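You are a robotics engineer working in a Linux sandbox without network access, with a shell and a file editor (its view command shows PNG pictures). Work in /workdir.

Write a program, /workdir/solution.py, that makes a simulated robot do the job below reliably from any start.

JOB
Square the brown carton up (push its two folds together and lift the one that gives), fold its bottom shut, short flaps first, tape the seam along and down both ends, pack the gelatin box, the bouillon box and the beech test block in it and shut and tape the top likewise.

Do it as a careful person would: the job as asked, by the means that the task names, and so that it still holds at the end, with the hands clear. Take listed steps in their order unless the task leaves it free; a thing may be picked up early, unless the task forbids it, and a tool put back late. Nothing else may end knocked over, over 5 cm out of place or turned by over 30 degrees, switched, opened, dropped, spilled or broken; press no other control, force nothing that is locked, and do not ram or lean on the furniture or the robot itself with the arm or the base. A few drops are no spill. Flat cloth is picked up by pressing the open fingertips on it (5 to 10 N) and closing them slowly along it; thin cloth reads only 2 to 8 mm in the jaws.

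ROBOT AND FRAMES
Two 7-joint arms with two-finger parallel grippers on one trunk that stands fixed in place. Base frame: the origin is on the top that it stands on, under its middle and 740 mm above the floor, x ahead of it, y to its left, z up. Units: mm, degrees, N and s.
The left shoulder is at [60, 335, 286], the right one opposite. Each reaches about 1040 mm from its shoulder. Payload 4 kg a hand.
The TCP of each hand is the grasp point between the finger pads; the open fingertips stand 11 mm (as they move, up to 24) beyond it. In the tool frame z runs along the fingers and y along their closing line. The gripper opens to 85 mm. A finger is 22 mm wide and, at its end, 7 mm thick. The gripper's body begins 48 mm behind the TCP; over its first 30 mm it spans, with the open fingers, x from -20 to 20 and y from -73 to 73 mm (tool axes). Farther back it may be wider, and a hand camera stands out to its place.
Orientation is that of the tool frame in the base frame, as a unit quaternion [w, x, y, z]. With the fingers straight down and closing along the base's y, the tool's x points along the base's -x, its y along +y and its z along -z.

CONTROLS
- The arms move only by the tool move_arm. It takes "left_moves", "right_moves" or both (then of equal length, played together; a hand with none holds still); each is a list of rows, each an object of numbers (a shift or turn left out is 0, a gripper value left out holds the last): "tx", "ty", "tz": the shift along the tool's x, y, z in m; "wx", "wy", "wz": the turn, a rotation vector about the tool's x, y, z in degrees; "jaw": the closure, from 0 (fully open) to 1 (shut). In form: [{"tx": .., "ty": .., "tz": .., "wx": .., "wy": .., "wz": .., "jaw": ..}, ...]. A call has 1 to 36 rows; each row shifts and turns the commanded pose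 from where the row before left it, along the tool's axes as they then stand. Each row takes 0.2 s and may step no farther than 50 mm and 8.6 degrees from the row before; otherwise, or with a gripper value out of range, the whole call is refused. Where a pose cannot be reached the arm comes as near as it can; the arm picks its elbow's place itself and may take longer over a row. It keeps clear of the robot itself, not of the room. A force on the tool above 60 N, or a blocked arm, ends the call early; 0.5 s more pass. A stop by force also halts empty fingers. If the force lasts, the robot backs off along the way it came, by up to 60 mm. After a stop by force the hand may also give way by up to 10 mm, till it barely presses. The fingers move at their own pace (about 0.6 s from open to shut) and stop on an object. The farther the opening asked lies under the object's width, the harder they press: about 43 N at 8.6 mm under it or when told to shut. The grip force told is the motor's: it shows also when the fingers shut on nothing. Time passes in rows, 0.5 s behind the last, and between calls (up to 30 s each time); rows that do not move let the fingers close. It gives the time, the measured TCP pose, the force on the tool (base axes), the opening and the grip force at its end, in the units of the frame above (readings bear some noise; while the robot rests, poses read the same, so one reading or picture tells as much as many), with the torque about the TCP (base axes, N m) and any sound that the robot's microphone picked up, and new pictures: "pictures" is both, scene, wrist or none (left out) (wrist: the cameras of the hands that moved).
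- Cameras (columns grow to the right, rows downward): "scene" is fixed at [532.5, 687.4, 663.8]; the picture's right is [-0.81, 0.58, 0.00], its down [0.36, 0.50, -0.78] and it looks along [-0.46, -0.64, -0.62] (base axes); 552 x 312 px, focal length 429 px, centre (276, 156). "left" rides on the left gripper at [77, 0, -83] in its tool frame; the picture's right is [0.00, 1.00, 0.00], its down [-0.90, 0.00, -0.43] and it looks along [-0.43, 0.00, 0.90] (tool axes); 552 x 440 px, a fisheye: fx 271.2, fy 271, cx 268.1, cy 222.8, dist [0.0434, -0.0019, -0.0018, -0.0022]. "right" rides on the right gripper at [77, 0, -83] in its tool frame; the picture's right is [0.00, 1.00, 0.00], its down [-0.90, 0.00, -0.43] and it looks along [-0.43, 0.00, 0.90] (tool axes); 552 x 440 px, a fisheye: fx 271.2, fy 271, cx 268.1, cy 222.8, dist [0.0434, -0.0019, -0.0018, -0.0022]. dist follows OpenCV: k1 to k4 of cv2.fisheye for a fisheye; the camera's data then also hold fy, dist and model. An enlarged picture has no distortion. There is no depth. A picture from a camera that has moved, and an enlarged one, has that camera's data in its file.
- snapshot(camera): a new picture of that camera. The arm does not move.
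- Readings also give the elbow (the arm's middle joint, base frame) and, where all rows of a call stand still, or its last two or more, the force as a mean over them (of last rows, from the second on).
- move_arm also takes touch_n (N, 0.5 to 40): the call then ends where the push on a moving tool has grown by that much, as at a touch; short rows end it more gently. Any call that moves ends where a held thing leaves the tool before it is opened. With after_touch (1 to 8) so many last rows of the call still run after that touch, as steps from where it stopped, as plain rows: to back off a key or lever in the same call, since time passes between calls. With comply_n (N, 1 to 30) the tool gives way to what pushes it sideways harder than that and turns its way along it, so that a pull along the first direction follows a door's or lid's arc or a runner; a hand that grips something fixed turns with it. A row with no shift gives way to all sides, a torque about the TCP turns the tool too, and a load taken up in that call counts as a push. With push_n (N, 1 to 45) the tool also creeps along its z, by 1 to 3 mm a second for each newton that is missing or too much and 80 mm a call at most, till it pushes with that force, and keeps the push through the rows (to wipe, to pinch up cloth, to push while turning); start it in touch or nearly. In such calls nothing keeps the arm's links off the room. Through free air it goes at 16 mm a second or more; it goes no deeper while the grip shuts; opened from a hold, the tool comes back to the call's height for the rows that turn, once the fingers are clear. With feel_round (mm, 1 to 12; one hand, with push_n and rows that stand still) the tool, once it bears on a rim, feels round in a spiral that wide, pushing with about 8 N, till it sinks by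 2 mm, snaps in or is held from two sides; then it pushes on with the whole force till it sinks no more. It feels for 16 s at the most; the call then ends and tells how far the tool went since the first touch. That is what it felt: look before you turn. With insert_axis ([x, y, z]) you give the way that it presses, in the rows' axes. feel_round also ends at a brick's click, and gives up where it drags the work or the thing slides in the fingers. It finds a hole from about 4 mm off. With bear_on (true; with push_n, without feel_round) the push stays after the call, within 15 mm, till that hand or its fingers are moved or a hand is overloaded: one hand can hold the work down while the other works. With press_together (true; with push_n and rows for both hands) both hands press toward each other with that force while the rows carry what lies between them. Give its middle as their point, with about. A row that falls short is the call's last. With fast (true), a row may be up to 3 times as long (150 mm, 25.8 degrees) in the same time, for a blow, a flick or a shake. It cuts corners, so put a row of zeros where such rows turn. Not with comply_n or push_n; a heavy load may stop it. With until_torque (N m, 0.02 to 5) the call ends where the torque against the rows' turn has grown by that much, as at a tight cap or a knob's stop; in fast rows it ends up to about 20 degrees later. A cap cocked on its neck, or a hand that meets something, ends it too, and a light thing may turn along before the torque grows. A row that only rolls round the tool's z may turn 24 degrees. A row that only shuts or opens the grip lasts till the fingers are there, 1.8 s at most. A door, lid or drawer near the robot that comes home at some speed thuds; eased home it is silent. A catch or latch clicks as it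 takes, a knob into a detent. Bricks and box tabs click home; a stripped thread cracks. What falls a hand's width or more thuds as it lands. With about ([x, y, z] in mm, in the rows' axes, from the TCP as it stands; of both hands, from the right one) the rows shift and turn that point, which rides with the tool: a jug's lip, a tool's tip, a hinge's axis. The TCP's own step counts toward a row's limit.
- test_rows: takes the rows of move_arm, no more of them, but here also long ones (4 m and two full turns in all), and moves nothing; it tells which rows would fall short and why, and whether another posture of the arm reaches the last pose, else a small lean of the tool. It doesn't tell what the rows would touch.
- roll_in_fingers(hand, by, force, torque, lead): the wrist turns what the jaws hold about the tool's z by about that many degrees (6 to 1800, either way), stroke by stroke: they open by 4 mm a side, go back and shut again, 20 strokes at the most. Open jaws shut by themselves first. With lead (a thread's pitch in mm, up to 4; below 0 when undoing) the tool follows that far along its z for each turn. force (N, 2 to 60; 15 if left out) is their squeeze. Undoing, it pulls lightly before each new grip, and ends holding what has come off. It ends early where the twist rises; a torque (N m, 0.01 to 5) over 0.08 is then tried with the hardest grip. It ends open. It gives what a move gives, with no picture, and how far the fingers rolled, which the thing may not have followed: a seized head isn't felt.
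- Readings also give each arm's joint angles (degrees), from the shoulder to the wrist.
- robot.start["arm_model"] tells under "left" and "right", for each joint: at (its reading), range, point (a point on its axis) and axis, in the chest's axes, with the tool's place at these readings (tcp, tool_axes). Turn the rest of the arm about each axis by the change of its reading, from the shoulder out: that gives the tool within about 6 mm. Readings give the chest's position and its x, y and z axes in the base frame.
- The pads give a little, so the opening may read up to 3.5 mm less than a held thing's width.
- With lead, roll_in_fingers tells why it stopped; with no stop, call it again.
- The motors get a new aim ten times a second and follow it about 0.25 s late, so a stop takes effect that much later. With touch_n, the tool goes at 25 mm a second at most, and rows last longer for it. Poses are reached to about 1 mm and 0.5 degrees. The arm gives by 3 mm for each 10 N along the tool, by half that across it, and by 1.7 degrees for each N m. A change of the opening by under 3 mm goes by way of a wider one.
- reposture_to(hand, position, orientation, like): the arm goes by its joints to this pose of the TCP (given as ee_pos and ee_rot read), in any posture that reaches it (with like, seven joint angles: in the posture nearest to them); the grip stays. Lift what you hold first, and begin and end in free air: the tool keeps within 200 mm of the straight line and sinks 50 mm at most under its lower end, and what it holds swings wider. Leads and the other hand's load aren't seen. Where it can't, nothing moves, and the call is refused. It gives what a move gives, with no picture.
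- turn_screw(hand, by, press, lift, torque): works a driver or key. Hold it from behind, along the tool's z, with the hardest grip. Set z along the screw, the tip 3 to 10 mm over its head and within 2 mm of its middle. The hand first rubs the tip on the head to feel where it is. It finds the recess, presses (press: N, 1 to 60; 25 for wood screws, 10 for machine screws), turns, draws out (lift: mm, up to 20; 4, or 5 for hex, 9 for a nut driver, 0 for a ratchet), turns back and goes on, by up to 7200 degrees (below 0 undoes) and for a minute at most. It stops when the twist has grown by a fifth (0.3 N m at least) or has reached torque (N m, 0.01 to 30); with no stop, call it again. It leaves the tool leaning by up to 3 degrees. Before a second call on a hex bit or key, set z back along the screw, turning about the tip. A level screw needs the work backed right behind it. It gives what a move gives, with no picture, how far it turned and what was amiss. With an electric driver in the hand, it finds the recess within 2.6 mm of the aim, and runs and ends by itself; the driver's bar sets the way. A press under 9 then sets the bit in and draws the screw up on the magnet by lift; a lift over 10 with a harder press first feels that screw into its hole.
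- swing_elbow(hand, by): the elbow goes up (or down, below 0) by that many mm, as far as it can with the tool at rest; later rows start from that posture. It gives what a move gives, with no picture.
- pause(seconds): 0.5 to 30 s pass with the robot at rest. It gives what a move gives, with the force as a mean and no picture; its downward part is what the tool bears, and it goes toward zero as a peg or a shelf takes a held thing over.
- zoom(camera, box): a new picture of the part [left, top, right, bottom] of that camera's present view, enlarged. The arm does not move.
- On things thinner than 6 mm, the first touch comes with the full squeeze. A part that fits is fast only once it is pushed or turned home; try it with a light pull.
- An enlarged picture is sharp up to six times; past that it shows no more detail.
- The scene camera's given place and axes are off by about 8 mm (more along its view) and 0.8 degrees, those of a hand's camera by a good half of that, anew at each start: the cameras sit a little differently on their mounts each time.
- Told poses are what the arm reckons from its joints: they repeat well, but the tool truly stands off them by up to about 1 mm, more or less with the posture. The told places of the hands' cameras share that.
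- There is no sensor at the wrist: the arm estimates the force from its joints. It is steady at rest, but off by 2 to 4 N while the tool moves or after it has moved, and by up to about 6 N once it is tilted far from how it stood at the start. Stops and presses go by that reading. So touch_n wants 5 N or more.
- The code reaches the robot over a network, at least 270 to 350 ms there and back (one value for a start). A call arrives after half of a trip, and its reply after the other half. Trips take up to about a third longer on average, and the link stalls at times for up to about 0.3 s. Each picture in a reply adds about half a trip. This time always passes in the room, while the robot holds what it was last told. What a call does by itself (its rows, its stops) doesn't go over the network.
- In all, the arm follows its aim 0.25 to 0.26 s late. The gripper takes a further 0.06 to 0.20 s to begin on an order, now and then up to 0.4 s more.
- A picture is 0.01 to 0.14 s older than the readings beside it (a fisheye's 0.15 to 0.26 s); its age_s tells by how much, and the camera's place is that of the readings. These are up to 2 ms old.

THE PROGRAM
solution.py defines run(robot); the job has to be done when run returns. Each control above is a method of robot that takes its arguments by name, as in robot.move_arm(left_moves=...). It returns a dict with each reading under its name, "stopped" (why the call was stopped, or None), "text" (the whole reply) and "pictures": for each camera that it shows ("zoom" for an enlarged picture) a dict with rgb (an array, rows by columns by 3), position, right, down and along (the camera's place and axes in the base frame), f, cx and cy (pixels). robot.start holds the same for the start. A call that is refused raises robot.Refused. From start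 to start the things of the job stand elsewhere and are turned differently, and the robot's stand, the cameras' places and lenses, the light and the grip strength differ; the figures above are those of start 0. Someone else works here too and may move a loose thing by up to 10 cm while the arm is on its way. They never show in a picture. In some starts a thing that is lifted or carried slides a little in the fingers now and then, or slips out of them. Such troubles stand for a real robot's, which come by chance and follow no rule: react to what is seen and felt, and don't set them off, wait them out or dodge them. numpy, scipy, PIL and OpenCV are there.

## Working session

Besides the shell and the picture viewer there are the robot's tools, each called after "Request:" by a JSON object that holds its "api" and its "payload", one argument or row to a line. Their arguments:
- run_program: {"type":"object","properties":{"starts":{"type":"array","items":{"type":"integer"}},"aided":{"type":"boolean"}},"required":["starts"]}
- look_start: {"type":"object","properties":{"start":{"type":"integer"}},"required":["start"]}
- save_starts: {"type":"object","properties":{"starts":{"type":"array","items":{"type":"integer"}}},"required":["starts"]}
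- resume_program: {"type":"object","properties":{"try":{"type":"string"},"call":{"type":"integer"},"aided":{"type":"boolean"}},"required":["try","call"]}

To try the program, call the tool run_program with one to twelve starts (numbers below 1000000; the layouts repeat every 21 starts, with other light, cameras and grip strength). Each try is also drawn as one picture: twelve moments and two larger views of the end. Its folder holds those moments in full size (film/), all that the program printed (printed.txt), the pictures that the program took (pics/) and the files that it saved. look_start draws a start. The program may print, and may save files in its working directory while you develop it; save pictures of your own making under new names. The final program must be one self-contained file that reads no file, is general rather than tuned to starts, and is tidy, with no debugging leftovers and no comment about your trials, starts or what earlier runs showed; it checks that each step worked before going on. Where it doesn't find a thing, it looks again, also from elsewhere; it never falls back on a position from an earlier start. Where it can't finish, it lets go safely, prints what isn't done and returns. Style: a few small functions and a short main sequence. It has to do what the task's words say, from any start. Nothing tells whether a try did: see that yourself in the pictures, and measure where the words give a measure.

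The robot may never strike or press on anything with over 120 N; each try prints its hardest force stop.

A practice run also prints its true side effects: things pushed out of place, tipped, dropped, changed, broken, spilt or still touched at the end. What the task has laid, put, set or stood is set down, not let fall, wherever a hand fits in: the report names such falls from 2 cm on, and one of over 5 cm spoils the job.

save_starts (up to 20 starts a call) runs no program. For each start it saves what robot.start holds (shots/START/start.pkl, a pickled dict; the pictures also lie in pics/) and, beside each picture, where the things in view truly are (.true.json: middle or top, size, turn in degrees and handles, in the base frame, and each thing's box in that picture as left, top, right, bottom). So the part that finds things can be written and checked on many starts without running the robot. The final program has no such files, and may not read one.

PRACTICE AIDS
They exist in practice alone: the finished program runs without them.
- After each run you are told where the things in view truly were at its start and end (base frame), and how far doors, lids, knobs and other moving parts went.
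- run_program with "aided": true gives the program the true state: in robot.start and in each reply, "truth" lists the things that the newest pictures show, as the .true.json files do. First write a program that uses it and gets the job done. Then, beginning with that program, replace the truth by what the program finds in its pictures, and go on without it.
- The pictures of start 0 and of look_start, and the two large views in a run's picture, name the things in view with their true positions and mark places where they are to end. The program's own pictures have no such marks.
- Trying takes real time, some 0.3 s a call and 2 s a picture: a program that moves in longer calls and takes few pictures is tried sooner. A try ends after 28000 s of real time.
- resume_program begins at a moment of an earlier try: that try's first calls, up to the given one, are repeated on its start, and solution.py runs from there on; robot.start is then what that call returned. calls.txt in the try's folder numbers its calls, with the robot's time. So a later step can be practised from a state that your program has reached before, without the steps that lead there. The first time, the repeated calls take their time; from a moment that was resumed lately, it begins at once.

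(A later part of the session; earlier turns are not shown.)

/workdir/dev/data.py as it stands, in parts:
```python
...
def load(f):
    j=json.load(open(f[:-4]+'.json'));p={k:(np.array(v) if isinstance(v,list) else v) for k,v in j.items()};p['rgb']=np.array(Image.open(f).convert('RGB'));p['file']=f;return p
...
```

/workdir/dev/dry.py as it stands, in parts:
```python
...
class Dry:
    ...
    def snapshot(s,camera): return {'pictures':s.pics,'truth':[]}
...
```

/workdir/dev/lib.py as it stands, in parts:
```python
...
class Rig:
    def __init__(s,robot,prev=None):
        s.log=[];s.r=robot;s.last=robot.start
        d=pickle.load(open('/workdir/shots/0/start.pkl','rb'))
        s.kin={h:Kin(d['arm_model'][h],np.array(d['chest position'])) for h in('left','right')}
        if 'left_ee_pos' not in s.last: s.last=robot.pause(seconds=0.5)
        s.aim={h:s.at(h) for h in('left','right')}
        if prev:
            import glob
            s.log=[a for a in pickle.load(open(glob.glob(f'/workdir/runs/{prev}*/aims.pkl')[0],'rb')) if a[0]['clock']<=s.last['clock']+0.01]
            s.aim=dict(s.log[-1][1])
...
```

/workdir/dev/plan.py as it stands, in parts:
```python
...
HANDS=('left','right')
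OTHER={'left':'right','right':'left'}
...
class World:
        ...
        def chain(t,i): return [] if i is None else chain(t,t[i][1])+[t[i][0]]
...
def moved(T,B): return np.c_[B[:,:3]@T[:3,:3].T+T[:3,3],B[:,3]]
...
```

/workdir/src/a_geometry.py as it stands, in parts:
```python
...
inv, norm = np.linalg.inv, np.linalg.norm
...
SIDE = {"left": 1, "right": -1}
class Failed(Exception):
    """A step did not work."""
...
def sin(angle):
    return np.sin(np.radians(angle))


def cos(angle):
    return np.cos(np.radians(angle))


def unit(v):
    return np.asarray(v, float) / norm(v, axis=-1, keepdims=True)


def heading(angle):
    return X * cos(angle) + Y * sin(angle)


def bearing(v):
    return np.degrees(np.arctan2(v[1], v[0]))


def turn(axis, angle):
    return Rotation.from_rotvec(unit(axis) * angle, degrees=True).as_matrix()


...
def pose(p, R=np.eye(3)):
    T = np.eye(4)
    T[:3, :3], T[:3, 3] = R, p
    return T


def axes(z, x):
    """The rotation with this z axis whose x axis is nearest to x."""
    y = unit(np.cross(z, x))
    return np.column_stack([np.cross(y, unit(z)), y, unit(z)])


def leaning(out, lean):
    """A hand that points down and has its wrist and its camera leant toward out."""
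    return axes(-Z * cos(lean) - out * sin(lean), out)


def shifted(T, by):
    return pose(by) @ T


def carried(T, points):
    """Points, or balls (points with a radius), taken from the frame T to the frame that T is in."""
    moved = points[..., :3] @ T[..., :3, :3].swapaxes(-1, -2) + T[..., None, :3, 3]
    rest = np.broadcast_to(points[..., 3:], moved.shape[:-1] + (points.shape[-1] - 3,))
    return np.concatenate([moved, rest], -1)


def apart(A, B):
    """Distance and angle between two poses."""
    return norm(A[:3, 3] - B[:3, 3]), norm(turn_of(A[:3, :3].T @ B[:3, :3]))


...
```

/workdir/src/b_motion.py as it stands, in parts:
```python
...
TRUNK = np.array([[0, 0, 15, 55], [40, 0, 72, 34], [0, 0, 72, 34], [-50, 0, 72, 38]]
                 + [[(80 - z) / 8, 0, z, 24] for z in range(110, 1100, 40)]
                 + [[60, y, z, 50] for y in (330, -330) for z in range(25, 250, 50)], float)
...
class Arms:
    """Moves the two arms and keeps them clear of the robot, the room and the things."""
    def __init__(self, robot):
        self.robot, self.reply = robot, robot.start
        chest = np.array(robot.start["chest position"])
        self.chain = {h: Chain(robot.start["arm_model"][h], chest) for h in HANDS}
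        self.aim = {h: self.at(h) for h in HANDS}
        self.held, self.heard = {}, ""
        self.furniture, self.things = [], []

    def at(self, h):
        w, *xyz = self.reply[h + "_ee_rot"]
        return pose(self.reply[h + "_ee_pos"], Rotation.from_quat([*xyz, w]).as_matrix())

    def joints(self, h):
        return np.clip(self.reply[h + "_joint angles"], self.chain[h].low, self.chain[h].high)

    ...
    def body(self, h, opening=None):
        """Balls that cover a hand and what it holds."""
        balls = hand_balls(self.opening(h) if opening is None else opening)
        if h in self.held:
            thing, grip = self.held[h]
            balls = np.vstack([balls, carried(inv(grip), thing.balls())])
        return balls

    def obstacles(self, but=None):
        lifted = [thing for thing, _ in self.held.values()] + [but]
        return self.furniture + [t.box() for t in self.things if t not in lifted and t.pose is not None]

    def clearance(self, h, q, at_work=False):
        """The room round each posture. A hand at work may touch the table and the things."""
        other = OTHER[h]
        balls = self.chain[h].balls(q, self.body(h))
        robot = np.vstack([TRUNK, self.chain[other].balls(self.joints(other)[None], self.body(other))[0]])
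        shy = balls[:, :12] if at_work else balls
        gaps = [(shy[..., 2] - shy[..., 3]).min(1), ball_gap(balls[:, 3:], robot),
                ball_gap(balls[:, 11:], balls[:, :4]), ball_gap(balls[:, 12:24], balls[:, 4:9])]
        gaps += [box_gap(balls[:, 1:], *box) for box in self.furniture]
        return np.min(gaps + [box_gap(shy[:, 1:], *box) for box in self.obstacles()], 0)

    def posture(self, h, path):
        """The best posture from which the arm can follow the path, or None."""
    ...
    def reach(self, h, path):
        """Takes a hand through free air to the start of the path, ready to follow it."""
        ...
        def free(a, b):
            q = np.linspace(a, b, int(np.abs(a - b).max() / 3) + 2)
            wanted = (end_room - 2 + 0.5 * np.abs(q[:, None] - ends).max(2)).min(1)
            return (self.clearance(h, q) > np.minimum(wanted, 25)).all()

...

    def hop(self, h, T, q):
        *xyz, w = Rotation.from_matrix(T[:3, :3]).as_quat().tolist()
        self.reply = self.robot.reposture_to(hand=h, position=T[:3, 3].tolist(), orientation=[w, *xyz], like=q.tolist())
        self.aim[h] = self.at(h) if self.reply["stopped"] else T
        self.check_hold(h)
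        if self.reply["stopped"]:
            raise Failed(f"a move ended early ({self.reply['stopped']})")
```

```bash
cd /workdir; cat > src/c_vision.py <<'E'
# ---------------------------------------------------------------- pictures

FOCAL, WIDE, HIGH = 240, 760, 520                # the distortion-free picture
RAYS = unit(np.dstack([*np.meshgrid(np.arange(WIDE) - WIDE / 2, np.arange(HIGH) - HIGH / 2),
                       np.full((HIGH, WIDE), FOCAL)])).astype(np.float32)
CAMERA = pose([77, 0, -83], axes([-0.4305, 0, 0.9026], Y))
TINTS = {"bench": (-0.10, 0.07), "brown": (0.20, -0.35), "green": (-0.22, -0.20),   # log red/green, log blue/green
         "purple": (0.16, 0.26), "red": (0.90, -0.17), "amber": (0.50, -0.80)}


def view(eye, target, up):
    """The tool pose that has the hand's camera at eye and shows the target above the fingers."""
    along = np.subtract(target, eye)
    return pose(eye, axes(along, np.cross(along, up)) @ turn(X, -10)) @ inv(CAMERA)


class Picture:
    """A hand camera's picture, freed of the fisheye's distortion and of its colour cast."""

    def __init__(self, shot, robot_balls):
        self.told = self.pose = pose(shot["position"], axes(shot["along"], shot["right"]))
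        angle = np.arccos(RAYS[..., 2])
        scale = np.polyval([*shot["dist"][::-1], 1], angle ** 2) / np.sinc(angle / np.pi)
        source = RAYS[..., :2] * scale[..., None] * (shot["f"], shot["fy"]) + (shot["cx"], shot["cy"])
        rgb = cv2.remap(cv2.GaussianBlur(shot["rgb"].astype(np.float32), (0, 0), 0.6),
                        source.astype(np.float32), None, cv2.INTER_LINEAR)
        self.grey = rgb.mean(2).astype(np.uint8)
        self.tint = np.log((rgb[..., ::2] + 4) / (rgb[..., 1:2] + 4))
        self.clear = (rgb.max(2) > 25) & (angle < 1.0)
        for *centre, radius in carried(inv(self.pose), robot_balls).astype(np.float32):
            if norm(centre) > radius:
                self.clear &= RAYS @ np.array(centre) < np.sqrt(norm(centre) ** 2 - radius ** 2)

    def correct(self, mount, cast):
        self.pose, self.tint = self.told @ mount, self.tint - np.float32(cast)
        return self

    def votes(self, colours):
        """1 where a pixel has one of the colours, -1 where it has another, 0 where the robot hides it."""
        off = {name: norm(self.tint - np.float32(tint), axis=2) for name, tint in TINTS.items()}
        own = np.min([off.pop(name) for name in colours], 0)
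        other = np.min(list(off.values()), 0)
        return np.clip(3 * (other - own) / (other + own), -1, 1) * self.clear

    def pixels(self, points):
        local = (points - self.pose[:3, 3]) @ self.pose[:3, :3]
        return local[..., :2] * FOCAL / np.maximum(local[..., 2:], 10) + (WIDE / 2, HIGH / 2)

    def sample(self, image, points):
        return cv2.remap(image.astype(np.float32), self.pixels(points).astype(np.float32), None, cv2.INTER_LINEAR)

    def cover(self, image, solids):
        """The pixels of the image that these convex solids would cover."""
        pixels = self.pixels(solids)
        low = np.clip(pixels.min((0, 1)), 0, (WIDE - 1, HIGH - 1)).astype(int)
        high = np.clip(pixels.max((0, 1)) + 2, 1, (WIDE, HIGH)).astype(int)
        mask = np.zeros((high - low)[::-1], np.uint8)
        for outline in ((pixels - low) * 16).astype(np.int32):
            cv2.fillConvexPoly(mask, cv2.convexHull(outline), 1, shift=4)
        return image[low[1]:high[1], low[0]:high[0]][mask.view(bool)]


def mount_error(pictures):
    """How a camera sits off its told place: rays to the same detail from two places have to meet."""
    sift, matcher, pairs = cv2.SIFT_create(contrastThreshold=0.015), cv2.BFMatcher(), []
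    details = [(p, *sift.detectAndCompute(p.grey, p.clear.astype(np.uint8))) for p in pictures]
    for (one, spots, codes), (two, other_spots, other_codes) in itertools.combinations(details, 2):
        pairs += [((one.told, two.told), (spots[a.queryIdx].pt, other_spots[a.trainIdx].pt))
                  for a, b in matcher.knnMatch(codes, other_codes, 2) if a.distance < 0.75 * b.distance]
    places, pixels = map(np.array, zip(*pairs))
    rays = unit(np.insert(pixels - 0.25 - (WIDE / 2, HIGH / 2), 2, FOCAL, axis=2))

    def mount(x):
        return pose(3 * x[:3], Rotation.from_rotvec(0.3 * x[3:], degrees=True).as_matrix())

    def misses(x):
        T = places @ mount(x)
        way = unit(T[:, 1, :3, 3] - T[:, 0, :3, 3])
        a, b = np.cross(way, (T[..., :3, :3] @ rays[..., None])[..., 0].swapaxes(0, 1))
        return FOCAL * (np.cross(a, b) * way).sum(1) / np.hypot(norm(a, axis=1), norm(b, axis=1))

    x = np.zeros(6)
    for limit in (3, 1, 0.5):
        x = least_squares(lambda x: np.r_[limit * np.arctan(misses(x) / limit), 0.4 * x], x).x
    return mount(x)


def climb(score, x, steps, halvings):
    """Pattern search for the highest score. Returns its place."""
    x, best = np.array(x, float), score(np.array(x, float))
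    single = np.diag(steps).astype(float)
    pairs = [a + sign * b for a, b in itertools.combinations(single[:4], 2) for sign in (1, -1)]
    moves = np.vstack([single, *pairs])
    for scale in 0.5 ** np.arange(halvings + 1):
        before = None
        while best != before:
            before = best
            for move in np.vstack([moves, -moves]) * scale:
                while (value := score(x + move)) > best:
                    best, x = value, x + move
    return x


E
cat > src/d_things.py <<'E'
# ---------------------------------------------------------------- things

CORNERS = np.array(list(itertools.product((-1, 1), repeat=3)))
LENGTH, WIDTH, DEPTH, FLAP, BOARD = 220, 150, 101, 76, 4     # the carton's inner size, flaps and thickness


def slab(centre, size):
    return np.add(centre, CORNERS * size / 2)


def lying_at(x, y, yaw):
    return pose([x, y, 0], turn(Z, yaw))


class Thing:
    """Something made of convex solids. Its origin is on the bench, its x axis along its length."""

    form = np.zeros(0)

    def __init__(self, name, colours, shape=None):
        self.name, self.colours, self.shape, self.pose = name, colours, np.array(shape), None

    def solids(self, form):
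        return self.shape

    def bounds(self):
        points = self.solids(self.form).reshape(-1, 3)
        return (points.max(0) + points.min(0)) / 2, (points.max(0) - points.min(0)) / 2

    def box(self):
        centre, half = self.bounds()
        return self.pose @ pose(centre), half

    def balls(self):
        """A row of balls along each solid."""
        return np.array([[*centre, norm(s[0] - s[3]) / 2] for s in self.solids(self.form)
                         for centre in np.linspace(s[:4].mean(0), s[4:].mean(0), 7)[1::2]])


class Item(Thing):
    """A box to pack. The fingers close on its y sides; slot is its place in the carton."""

    def __init__(self, name, colour, size, slot):
        super().__init__(name, [colour], [slab(size[2] / 2 * Z, size)])
        self.size, self.slot = size, slot


class Gun(Thing):
    """The tape gun on its side, from the middle of its handle."""

    ROLLER = pose([228.3, -34.1, 29], turn(Z, 53))           # x toward the blade, z along the axle
    ROLLER_RADIUS = 12.5

    def __init__(self):
        roll = [carried(lying_at(123, 26, yaw), slab(29 * Z, [103, 34, 48])) for yaw in range(0, 180, 36)]
        nose = carried(lying_at(205, -20, -35), slab(29 * Z, [70, 8, 48]))
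        super().__init__("tape gun", ["red", "amber"], [slab(29 * Z, [130, 22, 26]), *roll, nose])


class Carton(Thing):
    """Its form is the angle between its walls and the angles of its upper short and long flaps."""

    def __init__(self):
        super().__init__("carton", ["brown", "amber"])
        self.stance, self.form = "lying", np.array([2.0, 0, 0])

    @property
    def rim(self):
        """The height of the upper long flaps' folds."""
        return DEPTH + (2.5 if self.stance == "upright" else FLAP)

    def solids(self, form):
        side, end = WIDTH / 2 * heading(form[0]), LENGTH / 2 * X
        corners, rim, panels = [end - side, end + side, side - end, -end - side], self.rim * Z, []
        for a, b, flap in zip(corners, corners[1:] + corners[:1], [*form[1:]] * 2):
            out = unit([b[1] - a[1], a[0] - b[0], 0])
            panels += [[a, b - a, rim, BOARD * out],
                       [a + rim, b - a, FLAP * (Z * cos(flap) - out * sin(flap)), BOARD * out]]
        if self.stance == "upright":
            panels.append([corners[3], 2 * end, 2 * side, BOARD * Z])
        solids = np.c_[np.ones(8), CORNERS > 0] @ np.array(panels)
        if self.stance == "lying":
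            return solids[..., [0, 2, 1]] + [0, -FLAP - DEPTH / 2, side[1] + BOARD]
        return solids


E
cat > src/e_scene.py <<'E'
# ---------------------------------------------------------------- finding things

CELL = 8
GRID = np.dstack([*np.mgrid[-960:960:CELL, -960:960:CELL], np.zeros((1920 // CELL,) * 2)])
SURVEY = [([200, 180, 560], [60, 150, 0], -X),               # eye, target and up of the left hand's views
          ([330, 30, 500], [60, 250, 0], Y - X),
          ([370, 330, 450], [90, 90, 0], -Y),
          ([350, 260, 520], [180, 60, 0], X + Y)]


def survey_views(h):
    return [view(*np.array(row) * [1, SIDE[h], 1]) for row in SURVEY]


def largest_patch(mask, least_width):
    mask = cv2.morphologyEx(mask.astype(np.uint8), cv2.MORPH_OPEN,
                            cv2.getStructuringElement(cv2.MORPH_ELLIPSE, (least_width // CELL | 1,) * 2))
    _, labels, stats, _ = cv2.connectedComponentsWithStats(mask)
    return labels == 1 + np.argmax(np.r_[stats[1:, cv2.CC_STAT_AREA], 0])


def within(points, box, margin=0):
    """Which points lie over or under a level box."""
    T, half = box
    return (np.abs(carried(inv(T), points))[..., :2] < half[:2] + margin).all(-1)


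def spanning(T, low, high):
    """The box between two corners in the frame T."""
    return T @ pose(np.add(low, high) / 2), np.abs(np.subtract(high, low)) / 2


class Scene:
    """Knows where the bench and the things are, and looks for them with the hands' cameras."""

    def __init__(self, robot):
        self.robot, self.arms = robot, Arms(robot)
        self.carton, self.gun = Carton(), Gun()
        self.items = [Item("gelatin box", "purple", [85, 54, 30], lying_at(-32, -23, 90)),
                      Item("bouillon box", "green", [75, 46, 32], lying_at(33, -25, 90)),
                      Item("beech test block", "brown", [40, 60, 35], lying_at(0, 47, -90))]
        self.arms.things = [self.carton, self.gun, *self.items]
        self.calibration = {h: (np.eye(4), 0) for h in HANDS}
        self.bench = self.open_bench = self.site = self.gun_hand = None

    def picture(self, h):
        shot = self.robot.snapshot(camera=h)["pictures"][h]
        return Picture(shot, np.vstack([TRUNK, *map(self.arms.balls, HANDS)])).correct(*self.calibration[h])

    def picture_from(self, h, T):
        self.arms.reach(h, [T])
        return self.picture(h)

    def survey(self):
        """Calibrates both cameras, maps the bench, finds the things and picks the place to work at."""
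        arms, pictures = self.arms, []
        arms.furniture = [(pose(out * (reach + 1000)), np.array([1000, 1000, height])) for out, reach, height in
                          ((X, 610, 2000), (-X, 90, 2000), (Y, 700, 2000), (-Y, 700, 2000), (X, 380, 280))]
        arms.move({h: shifted(arms.aim[h], (400 - arms.aim[h][2, 3]) * Z) for h in HANDS})
        for h in sorted(HANDS, key=lambda h: SIDE[h] * arms.aim[h][1, 3]):
            arms.rest(OTHER[h])
            own = [self.picture_from(h, T) for T in survey_views(h)]
            near = (norm(GRID - 100 * X, axis=2) < 280) & (own[0].sample(own[0].clear, GRID) == 1)
            tints = own[0].sample(own[0].tint, GRID)[near]
            bluer_half = tints[np.argsort(tints @ [1, -1])[:len(tints) // 2]]
            self.calibration[h] = mount_error(own), np.median(bluer_half, 0) - TINTS["bench"]
            pictures += [p.correct(*self.calibration[h]) for p in own]
        self.map_bench(pictures)
        for thing in arms.things:
            self.find(thing, pictures)
        self.gun_hand = "left" if self.gun.pose[1, 3] > 0 else "right"
        self.site = lying_at(230, -75, 0) if self.gun_hand == "left" else lying_at(230, 75, -90)

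    def map_bench(self, pictures):
        """Finds the bench and the instruction board on it. Behind and beside the bench the arms keep out."""
        def seen(colour):
            return np.array([p.sample(p.votes([colour]), GRID) for p in pictures])

        blue = np.array([p.sample((p.tint @ [-1, 1] > 0.1) & p.clear, GRID) > 0.5 for p in pictures]).any(0)
        top = largest_patch(cv2.morphologyEx(blue.astype(np.uint8), cv2.MORPH_CLOSE, np.ones((3, 3))), 56)
        centre, size, angle = cv2.minAreaRect(GRID[top][:, :2].astype(np.float32))
        T, (long, short) = lying_at(*centre, angle + 90 * (size[0] < size[1])), np.sort(size)[::-1] / 2
        self.bench = T, np.array([long, short, 0])
        brown = seen("brown")
        card = largest_patch(brown.sum(0) > 0.5 * np.abs(brown).sum(0), 120)
        board = GRID[largest_patch(within(GRID, self.bench, -20) & ~blue & ~card & brown.any(0), 90)]
        T = T @ lying_at(0, 0, 180 * (carried(inv(T), GRID[card])[:, 1].mean() > 0))     # y toward the wall
        far = np.sign(T[:3, 0] @ T[:3, 3])
        self.arms.furniture = [spanning(T, [-2000, short, 0], [2000, 2000, 2000]),
                               spanning(T, [far * long, -2000, 0], [far * 2000, 2000, 2000]),
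                               spanning(T, [-far * (long + 50), 50, 0], [-far * 2000, 2000, 280]),
                               spanning(T, [-far * (long + 200), -2000, 0], [-far * 2000, 2000, 120])]
        self.open_bench = within(GRID, self.bench)
        if len(board):
            x, y, _ = carried(inv(T), board).T
            front = x[y < y.min() + 90]
            foot = T @ pose(y.min() * Y)
            self.arms.furniture.append(spanning(foot @ pose(0, turn(X, -25)), [front.min(), 0, 0], [front.max(), 250, 310]))
            self.open_bench &= ~within(GRID, spanning(foot, [x.min(), 0, 0], [x.max(), 500, 0]))

    def fit(self, thing, pictures, guesses):
        """Fits the thing's outline to its colours in the pictures. Returns its pose and form, or None."""
        votes = [p.votes(thing.colours) for p in pictures]

        def covered(x, grown=1):
            solids = carried(lying_at(*x[:3]), thing.solids(x[3:]) * [grown, grown, 1])
            return np.concatenate([p.cover(v, solids) for p, v in zip(pictures, votes)])

        def score(x):
            return covered(x).sum() - 5 * np.abs(x[3:] - thing.form).sum()

        steps = [8, 8, 4] + [6] * len(thing.form)
        starts = sorted((np.r_[T[:2, 3], bearing(T[:3, 0]), thing.form] for T in guesses), key=score)
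        x = climb(score, max((climb(score, x, steps, 0) for x in starts[-3:]), key=score), steps, 4)
        inner, outer = covered(x), covered(x, 1.4)
        filled = (inner > 0).sum() / max(100, (inner != 0).sum())
        spilt = ((outer > 0.8).sum() - (inner > 0.8).sum()) / max(100, (outer != 0).sum() - (inner != 0).sum())
        self.quality = filled, spilt
        return (lying_at(*x[:3]), x[3:]) if filled > 0.5 and spilt < 0.5 else None

    def likely_poses(self, thing, pictures):
        """Poses round the spot of the bench that looks most like the thing."""
        centre, half = thing.bounds()
        votes = np.array([p.sample(p.votes(thing.colours), GRID + centre[2] * Z) for p in pictures])
        share = np.maximum(votes, 0).sum(0) / (np.abs(votes).sum(0) + 0.1) * self.open_bench
        spread = np.sqrt(half[0] * half[1]) / CELL
        blob = cv2.GaussianBlur(share, (0, 0), 0.6 * spread) - 1.3 * cv2.GaussianBlur(share, (0, 0), 1.6 * spread)
        x, y, _ = GRID.reshape(-1, 3)[blob.argmax()]
        return [lying_at(x, y, yaw) @ pose(-centre) for yaw in range(0, 360, 20)]

    def recognise(self, thing, pictures):
        """Looks for the thing in these pictures, first where it was. Returns whether it is there."""
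        found = thing.pose is not None and self.fit(thing, pictures, [thing.pose])
        if not found:
            found = self.fit(thing, pictures, self.likely_poses(thing, pictures))
            if found and thing is self.carton and found[1][0] < 15:
                found = self.slots_first(found[0], pictures), found[1]
        if found:
            thing.pose, thing.form = found
        return bool(found)

    @staticmethod
    def slots_first(T, pictures):
        """Turns the flat carton's pose so that x points from the slots in its upper layer to the fold that gives."""
        lines = np.array([[[x, y, 12] for y in np.r_[-115:-60:5, 65:120:5]] for x in np.arange(-12, 13) - (LENGTH - WIDTH) / 2])

        def darkness(T):
            greys = [np.median(p.sample(p.grey, carried(T, lines)), axis=1) for p in pictures
                     if p.sample(p.clear, carried(T, lines)).mean() > 0.9]
            return np.mean([np.median(grey) - grey.min() for grey in greys] or 0)

        return max((T, T @ lying_at(0, 0, 180)), key=darkness)

    def find(self, thing, pictures):
        """Finds the thing in these pictures, or else by looking round."""
        if self.recognise(thing, pictures):
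            return
        for h in HANDS:
            if h not in self.arms.held:
                self.arms.rest(OTHER[h])
                if self.recognise(thing, [self.picture_from(h, T) for T in survey_views(h)]):
                    return
        raise Failed(f"the {thing.name} is nowhere to be seen")

    def look_at_carton(self):
        """Finds the carton from both sides, or with the one hand that is free."""
        centre, pictures = self.site[:3, 3], []
        for h in sorted(set(HANDS) - set(self.arms.held), key=lambda h: SIDE[h] * self.arms.aim[h][1, 3]):
            out = np.array([110, 240 * SIDE[h], 0])
            pictures.append(self.picture_from(h, view(centre + out + 500 * Z, centre + 80 * Z, out)))
        self.find(self.carton, pictures)
        return pictures

    def approach(self, thing, plan):
        """Takes the hands to the starts of the paths that plan() gives, anew if the thing has been moved."""
        for _ in range(4):
            paths, before = plan(), thing.box()[0]
            self.arms.reach_all(paths)
            self.find(thing, [self.picture(h) for h in paths])
            distance, angle = apart(before, thing.box()[0])
            if distance < 20 and angle < 15:
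                return thing.box()[0] @ inv(before), paths
            if thing is self.carton:
                self.look_at_carton()
        raise Failed(f"the {thing.name} does not stay in its place")


E
python3 - <<'E'
s=open('/workdir/src/b_motion.py').read()
s=s.replace('''    def obstacles(self, but=None):
        lifted = [thing for thing, _ in self.held.values()] + [but]
''','''    def balls(self, h):
        return self.chain[h].balls(self.joints(h)[None], self.body(h))[0]

    def obstacles(self):
        lifted = [thing for thing, _ in self.held.values()]
''')
s=s.replace('''        other = OTHER[h]
''','').replace("np.vstack([TRUNK, self.chain[other].balls(self.joints(other)[None], self.body(other))[0]])","np.vstack([TRUNK, self.balls(OTHER[h])])")
s=s.replace('''    def hop(self, h, T, q):''','''    def reach_all(self, paths):
        for h in sorted(paths, key=lambda h: self.posture(h, paths[h]) is None):
            self.reach(h, paths[h])

    def rest(self, h):
        """Takes a hand out of the other one's way."""
        T = pose([350, 420 * SIDE[h], 380], leaning(heading(45 * SIDE[h]), 0))
        if apart(T, self.aim[h])[0] > 5:
            self.reach(h, [T])

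    def hop(self, h, T, q):''')
open('/workdir/src/b_motion.py','w').write(s)
import pickle;d=pickle.load(open('/workdir/shots/0/start.pkl','rb'));print(d['arm_model']['left']['range'],d['arm_model']['right']['range'])
for k in range(20):
    d=pickle.load(open(f'/workdir/shots/{k}/start.pkl','rb'));print(k,d['left_ee_pos'],d['right_ee_pos'],end='; ')
E
cat dev/plan.py | sed -n 1,5p; cat runs/029_start0/pics/*scene.true.json 2>/dev/null | head -c 600; ls runs/029_start0/pics | head -5
```

```text
[[-175.0, 175.0], [-126.0, 126.0], [-175.0, 175.0], [2.0, 145.0], [-175.0, 175.0], [-117.0, 117.0], [-175.0, 175.0]] [[-175.0, 175.0], [-126.0, 126.0], [-175.0, 175.0], [2.0, 145.0], [-175.0, 175.0], [-117.0, 117.0], [-175.0, 175.0]]
0 [440.7, 131.0, 337.8] [500.4, -391.9, 248.8]; 1 [426.8, 170.3, 251.8] [465.2, -281.9, 327.3]; 2 [464.5, 381.0, 267.9] [460.1, -13.2, 237.4]; 3 [438.7, 461.9, 327.7] [375.7, 1.9, 290.8]; 4 [449.2, 504.2, 306.9] [375.6, 27.7, 240.3]; 5 [410.6, 630.2, 335.5] [376.5, 10.9, 250.3]; 6 [416.8, 194.6, 319.9] [430.1, -163.2, 289.7]; 7 [395.5, 448.9, 327.4] [370.2, 67.4, 246.0]; 8 [410.4, 630.7, 286.1] [375.1, 19.8, 300.0]; 9 [391.2, 242.0, 322.2] [454.5, -71.3, 295.5]; 10 [438.5, 604.9, 293.7] [375.1, 27.2, 260.2]; 11 [434.4, 149.0, 331.4] [461.7, -286.9, 334.5]; 12 [403.5, 364.9, 311.3] [375.8, -8.4, 339.1]; 13 [413.4, 490.3, 275.2] [372.9, 45.8, 254.9]; 14 [498.5, 563.7, 251.7] [373.9, 42.0, 268.2]; 15 [433.5, 152.6, 309.8] [468.6, -275.7, 298.1]; 16 [459.1, 28.4, 249.1] [491.3, -410.4, 331.2]; 17 [401.4, 481.3, 288.6] [372.6, 50.7, 313.6]; 18 [381.4, 497.7, 325.8] [372.7, 51.7, 289.7]; 19 [387.3, 493.0, 311.1] [370.4, 64.7, 238.5]; from lib import *
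HANDS=('left','right')
OTHER={'left':'right','right':'left'}
def hand_balls(w):
    y=w/2+6;s=w/85
125_scene.json
125_scene.png
128_left.json
128_left.png
130_left.json
```

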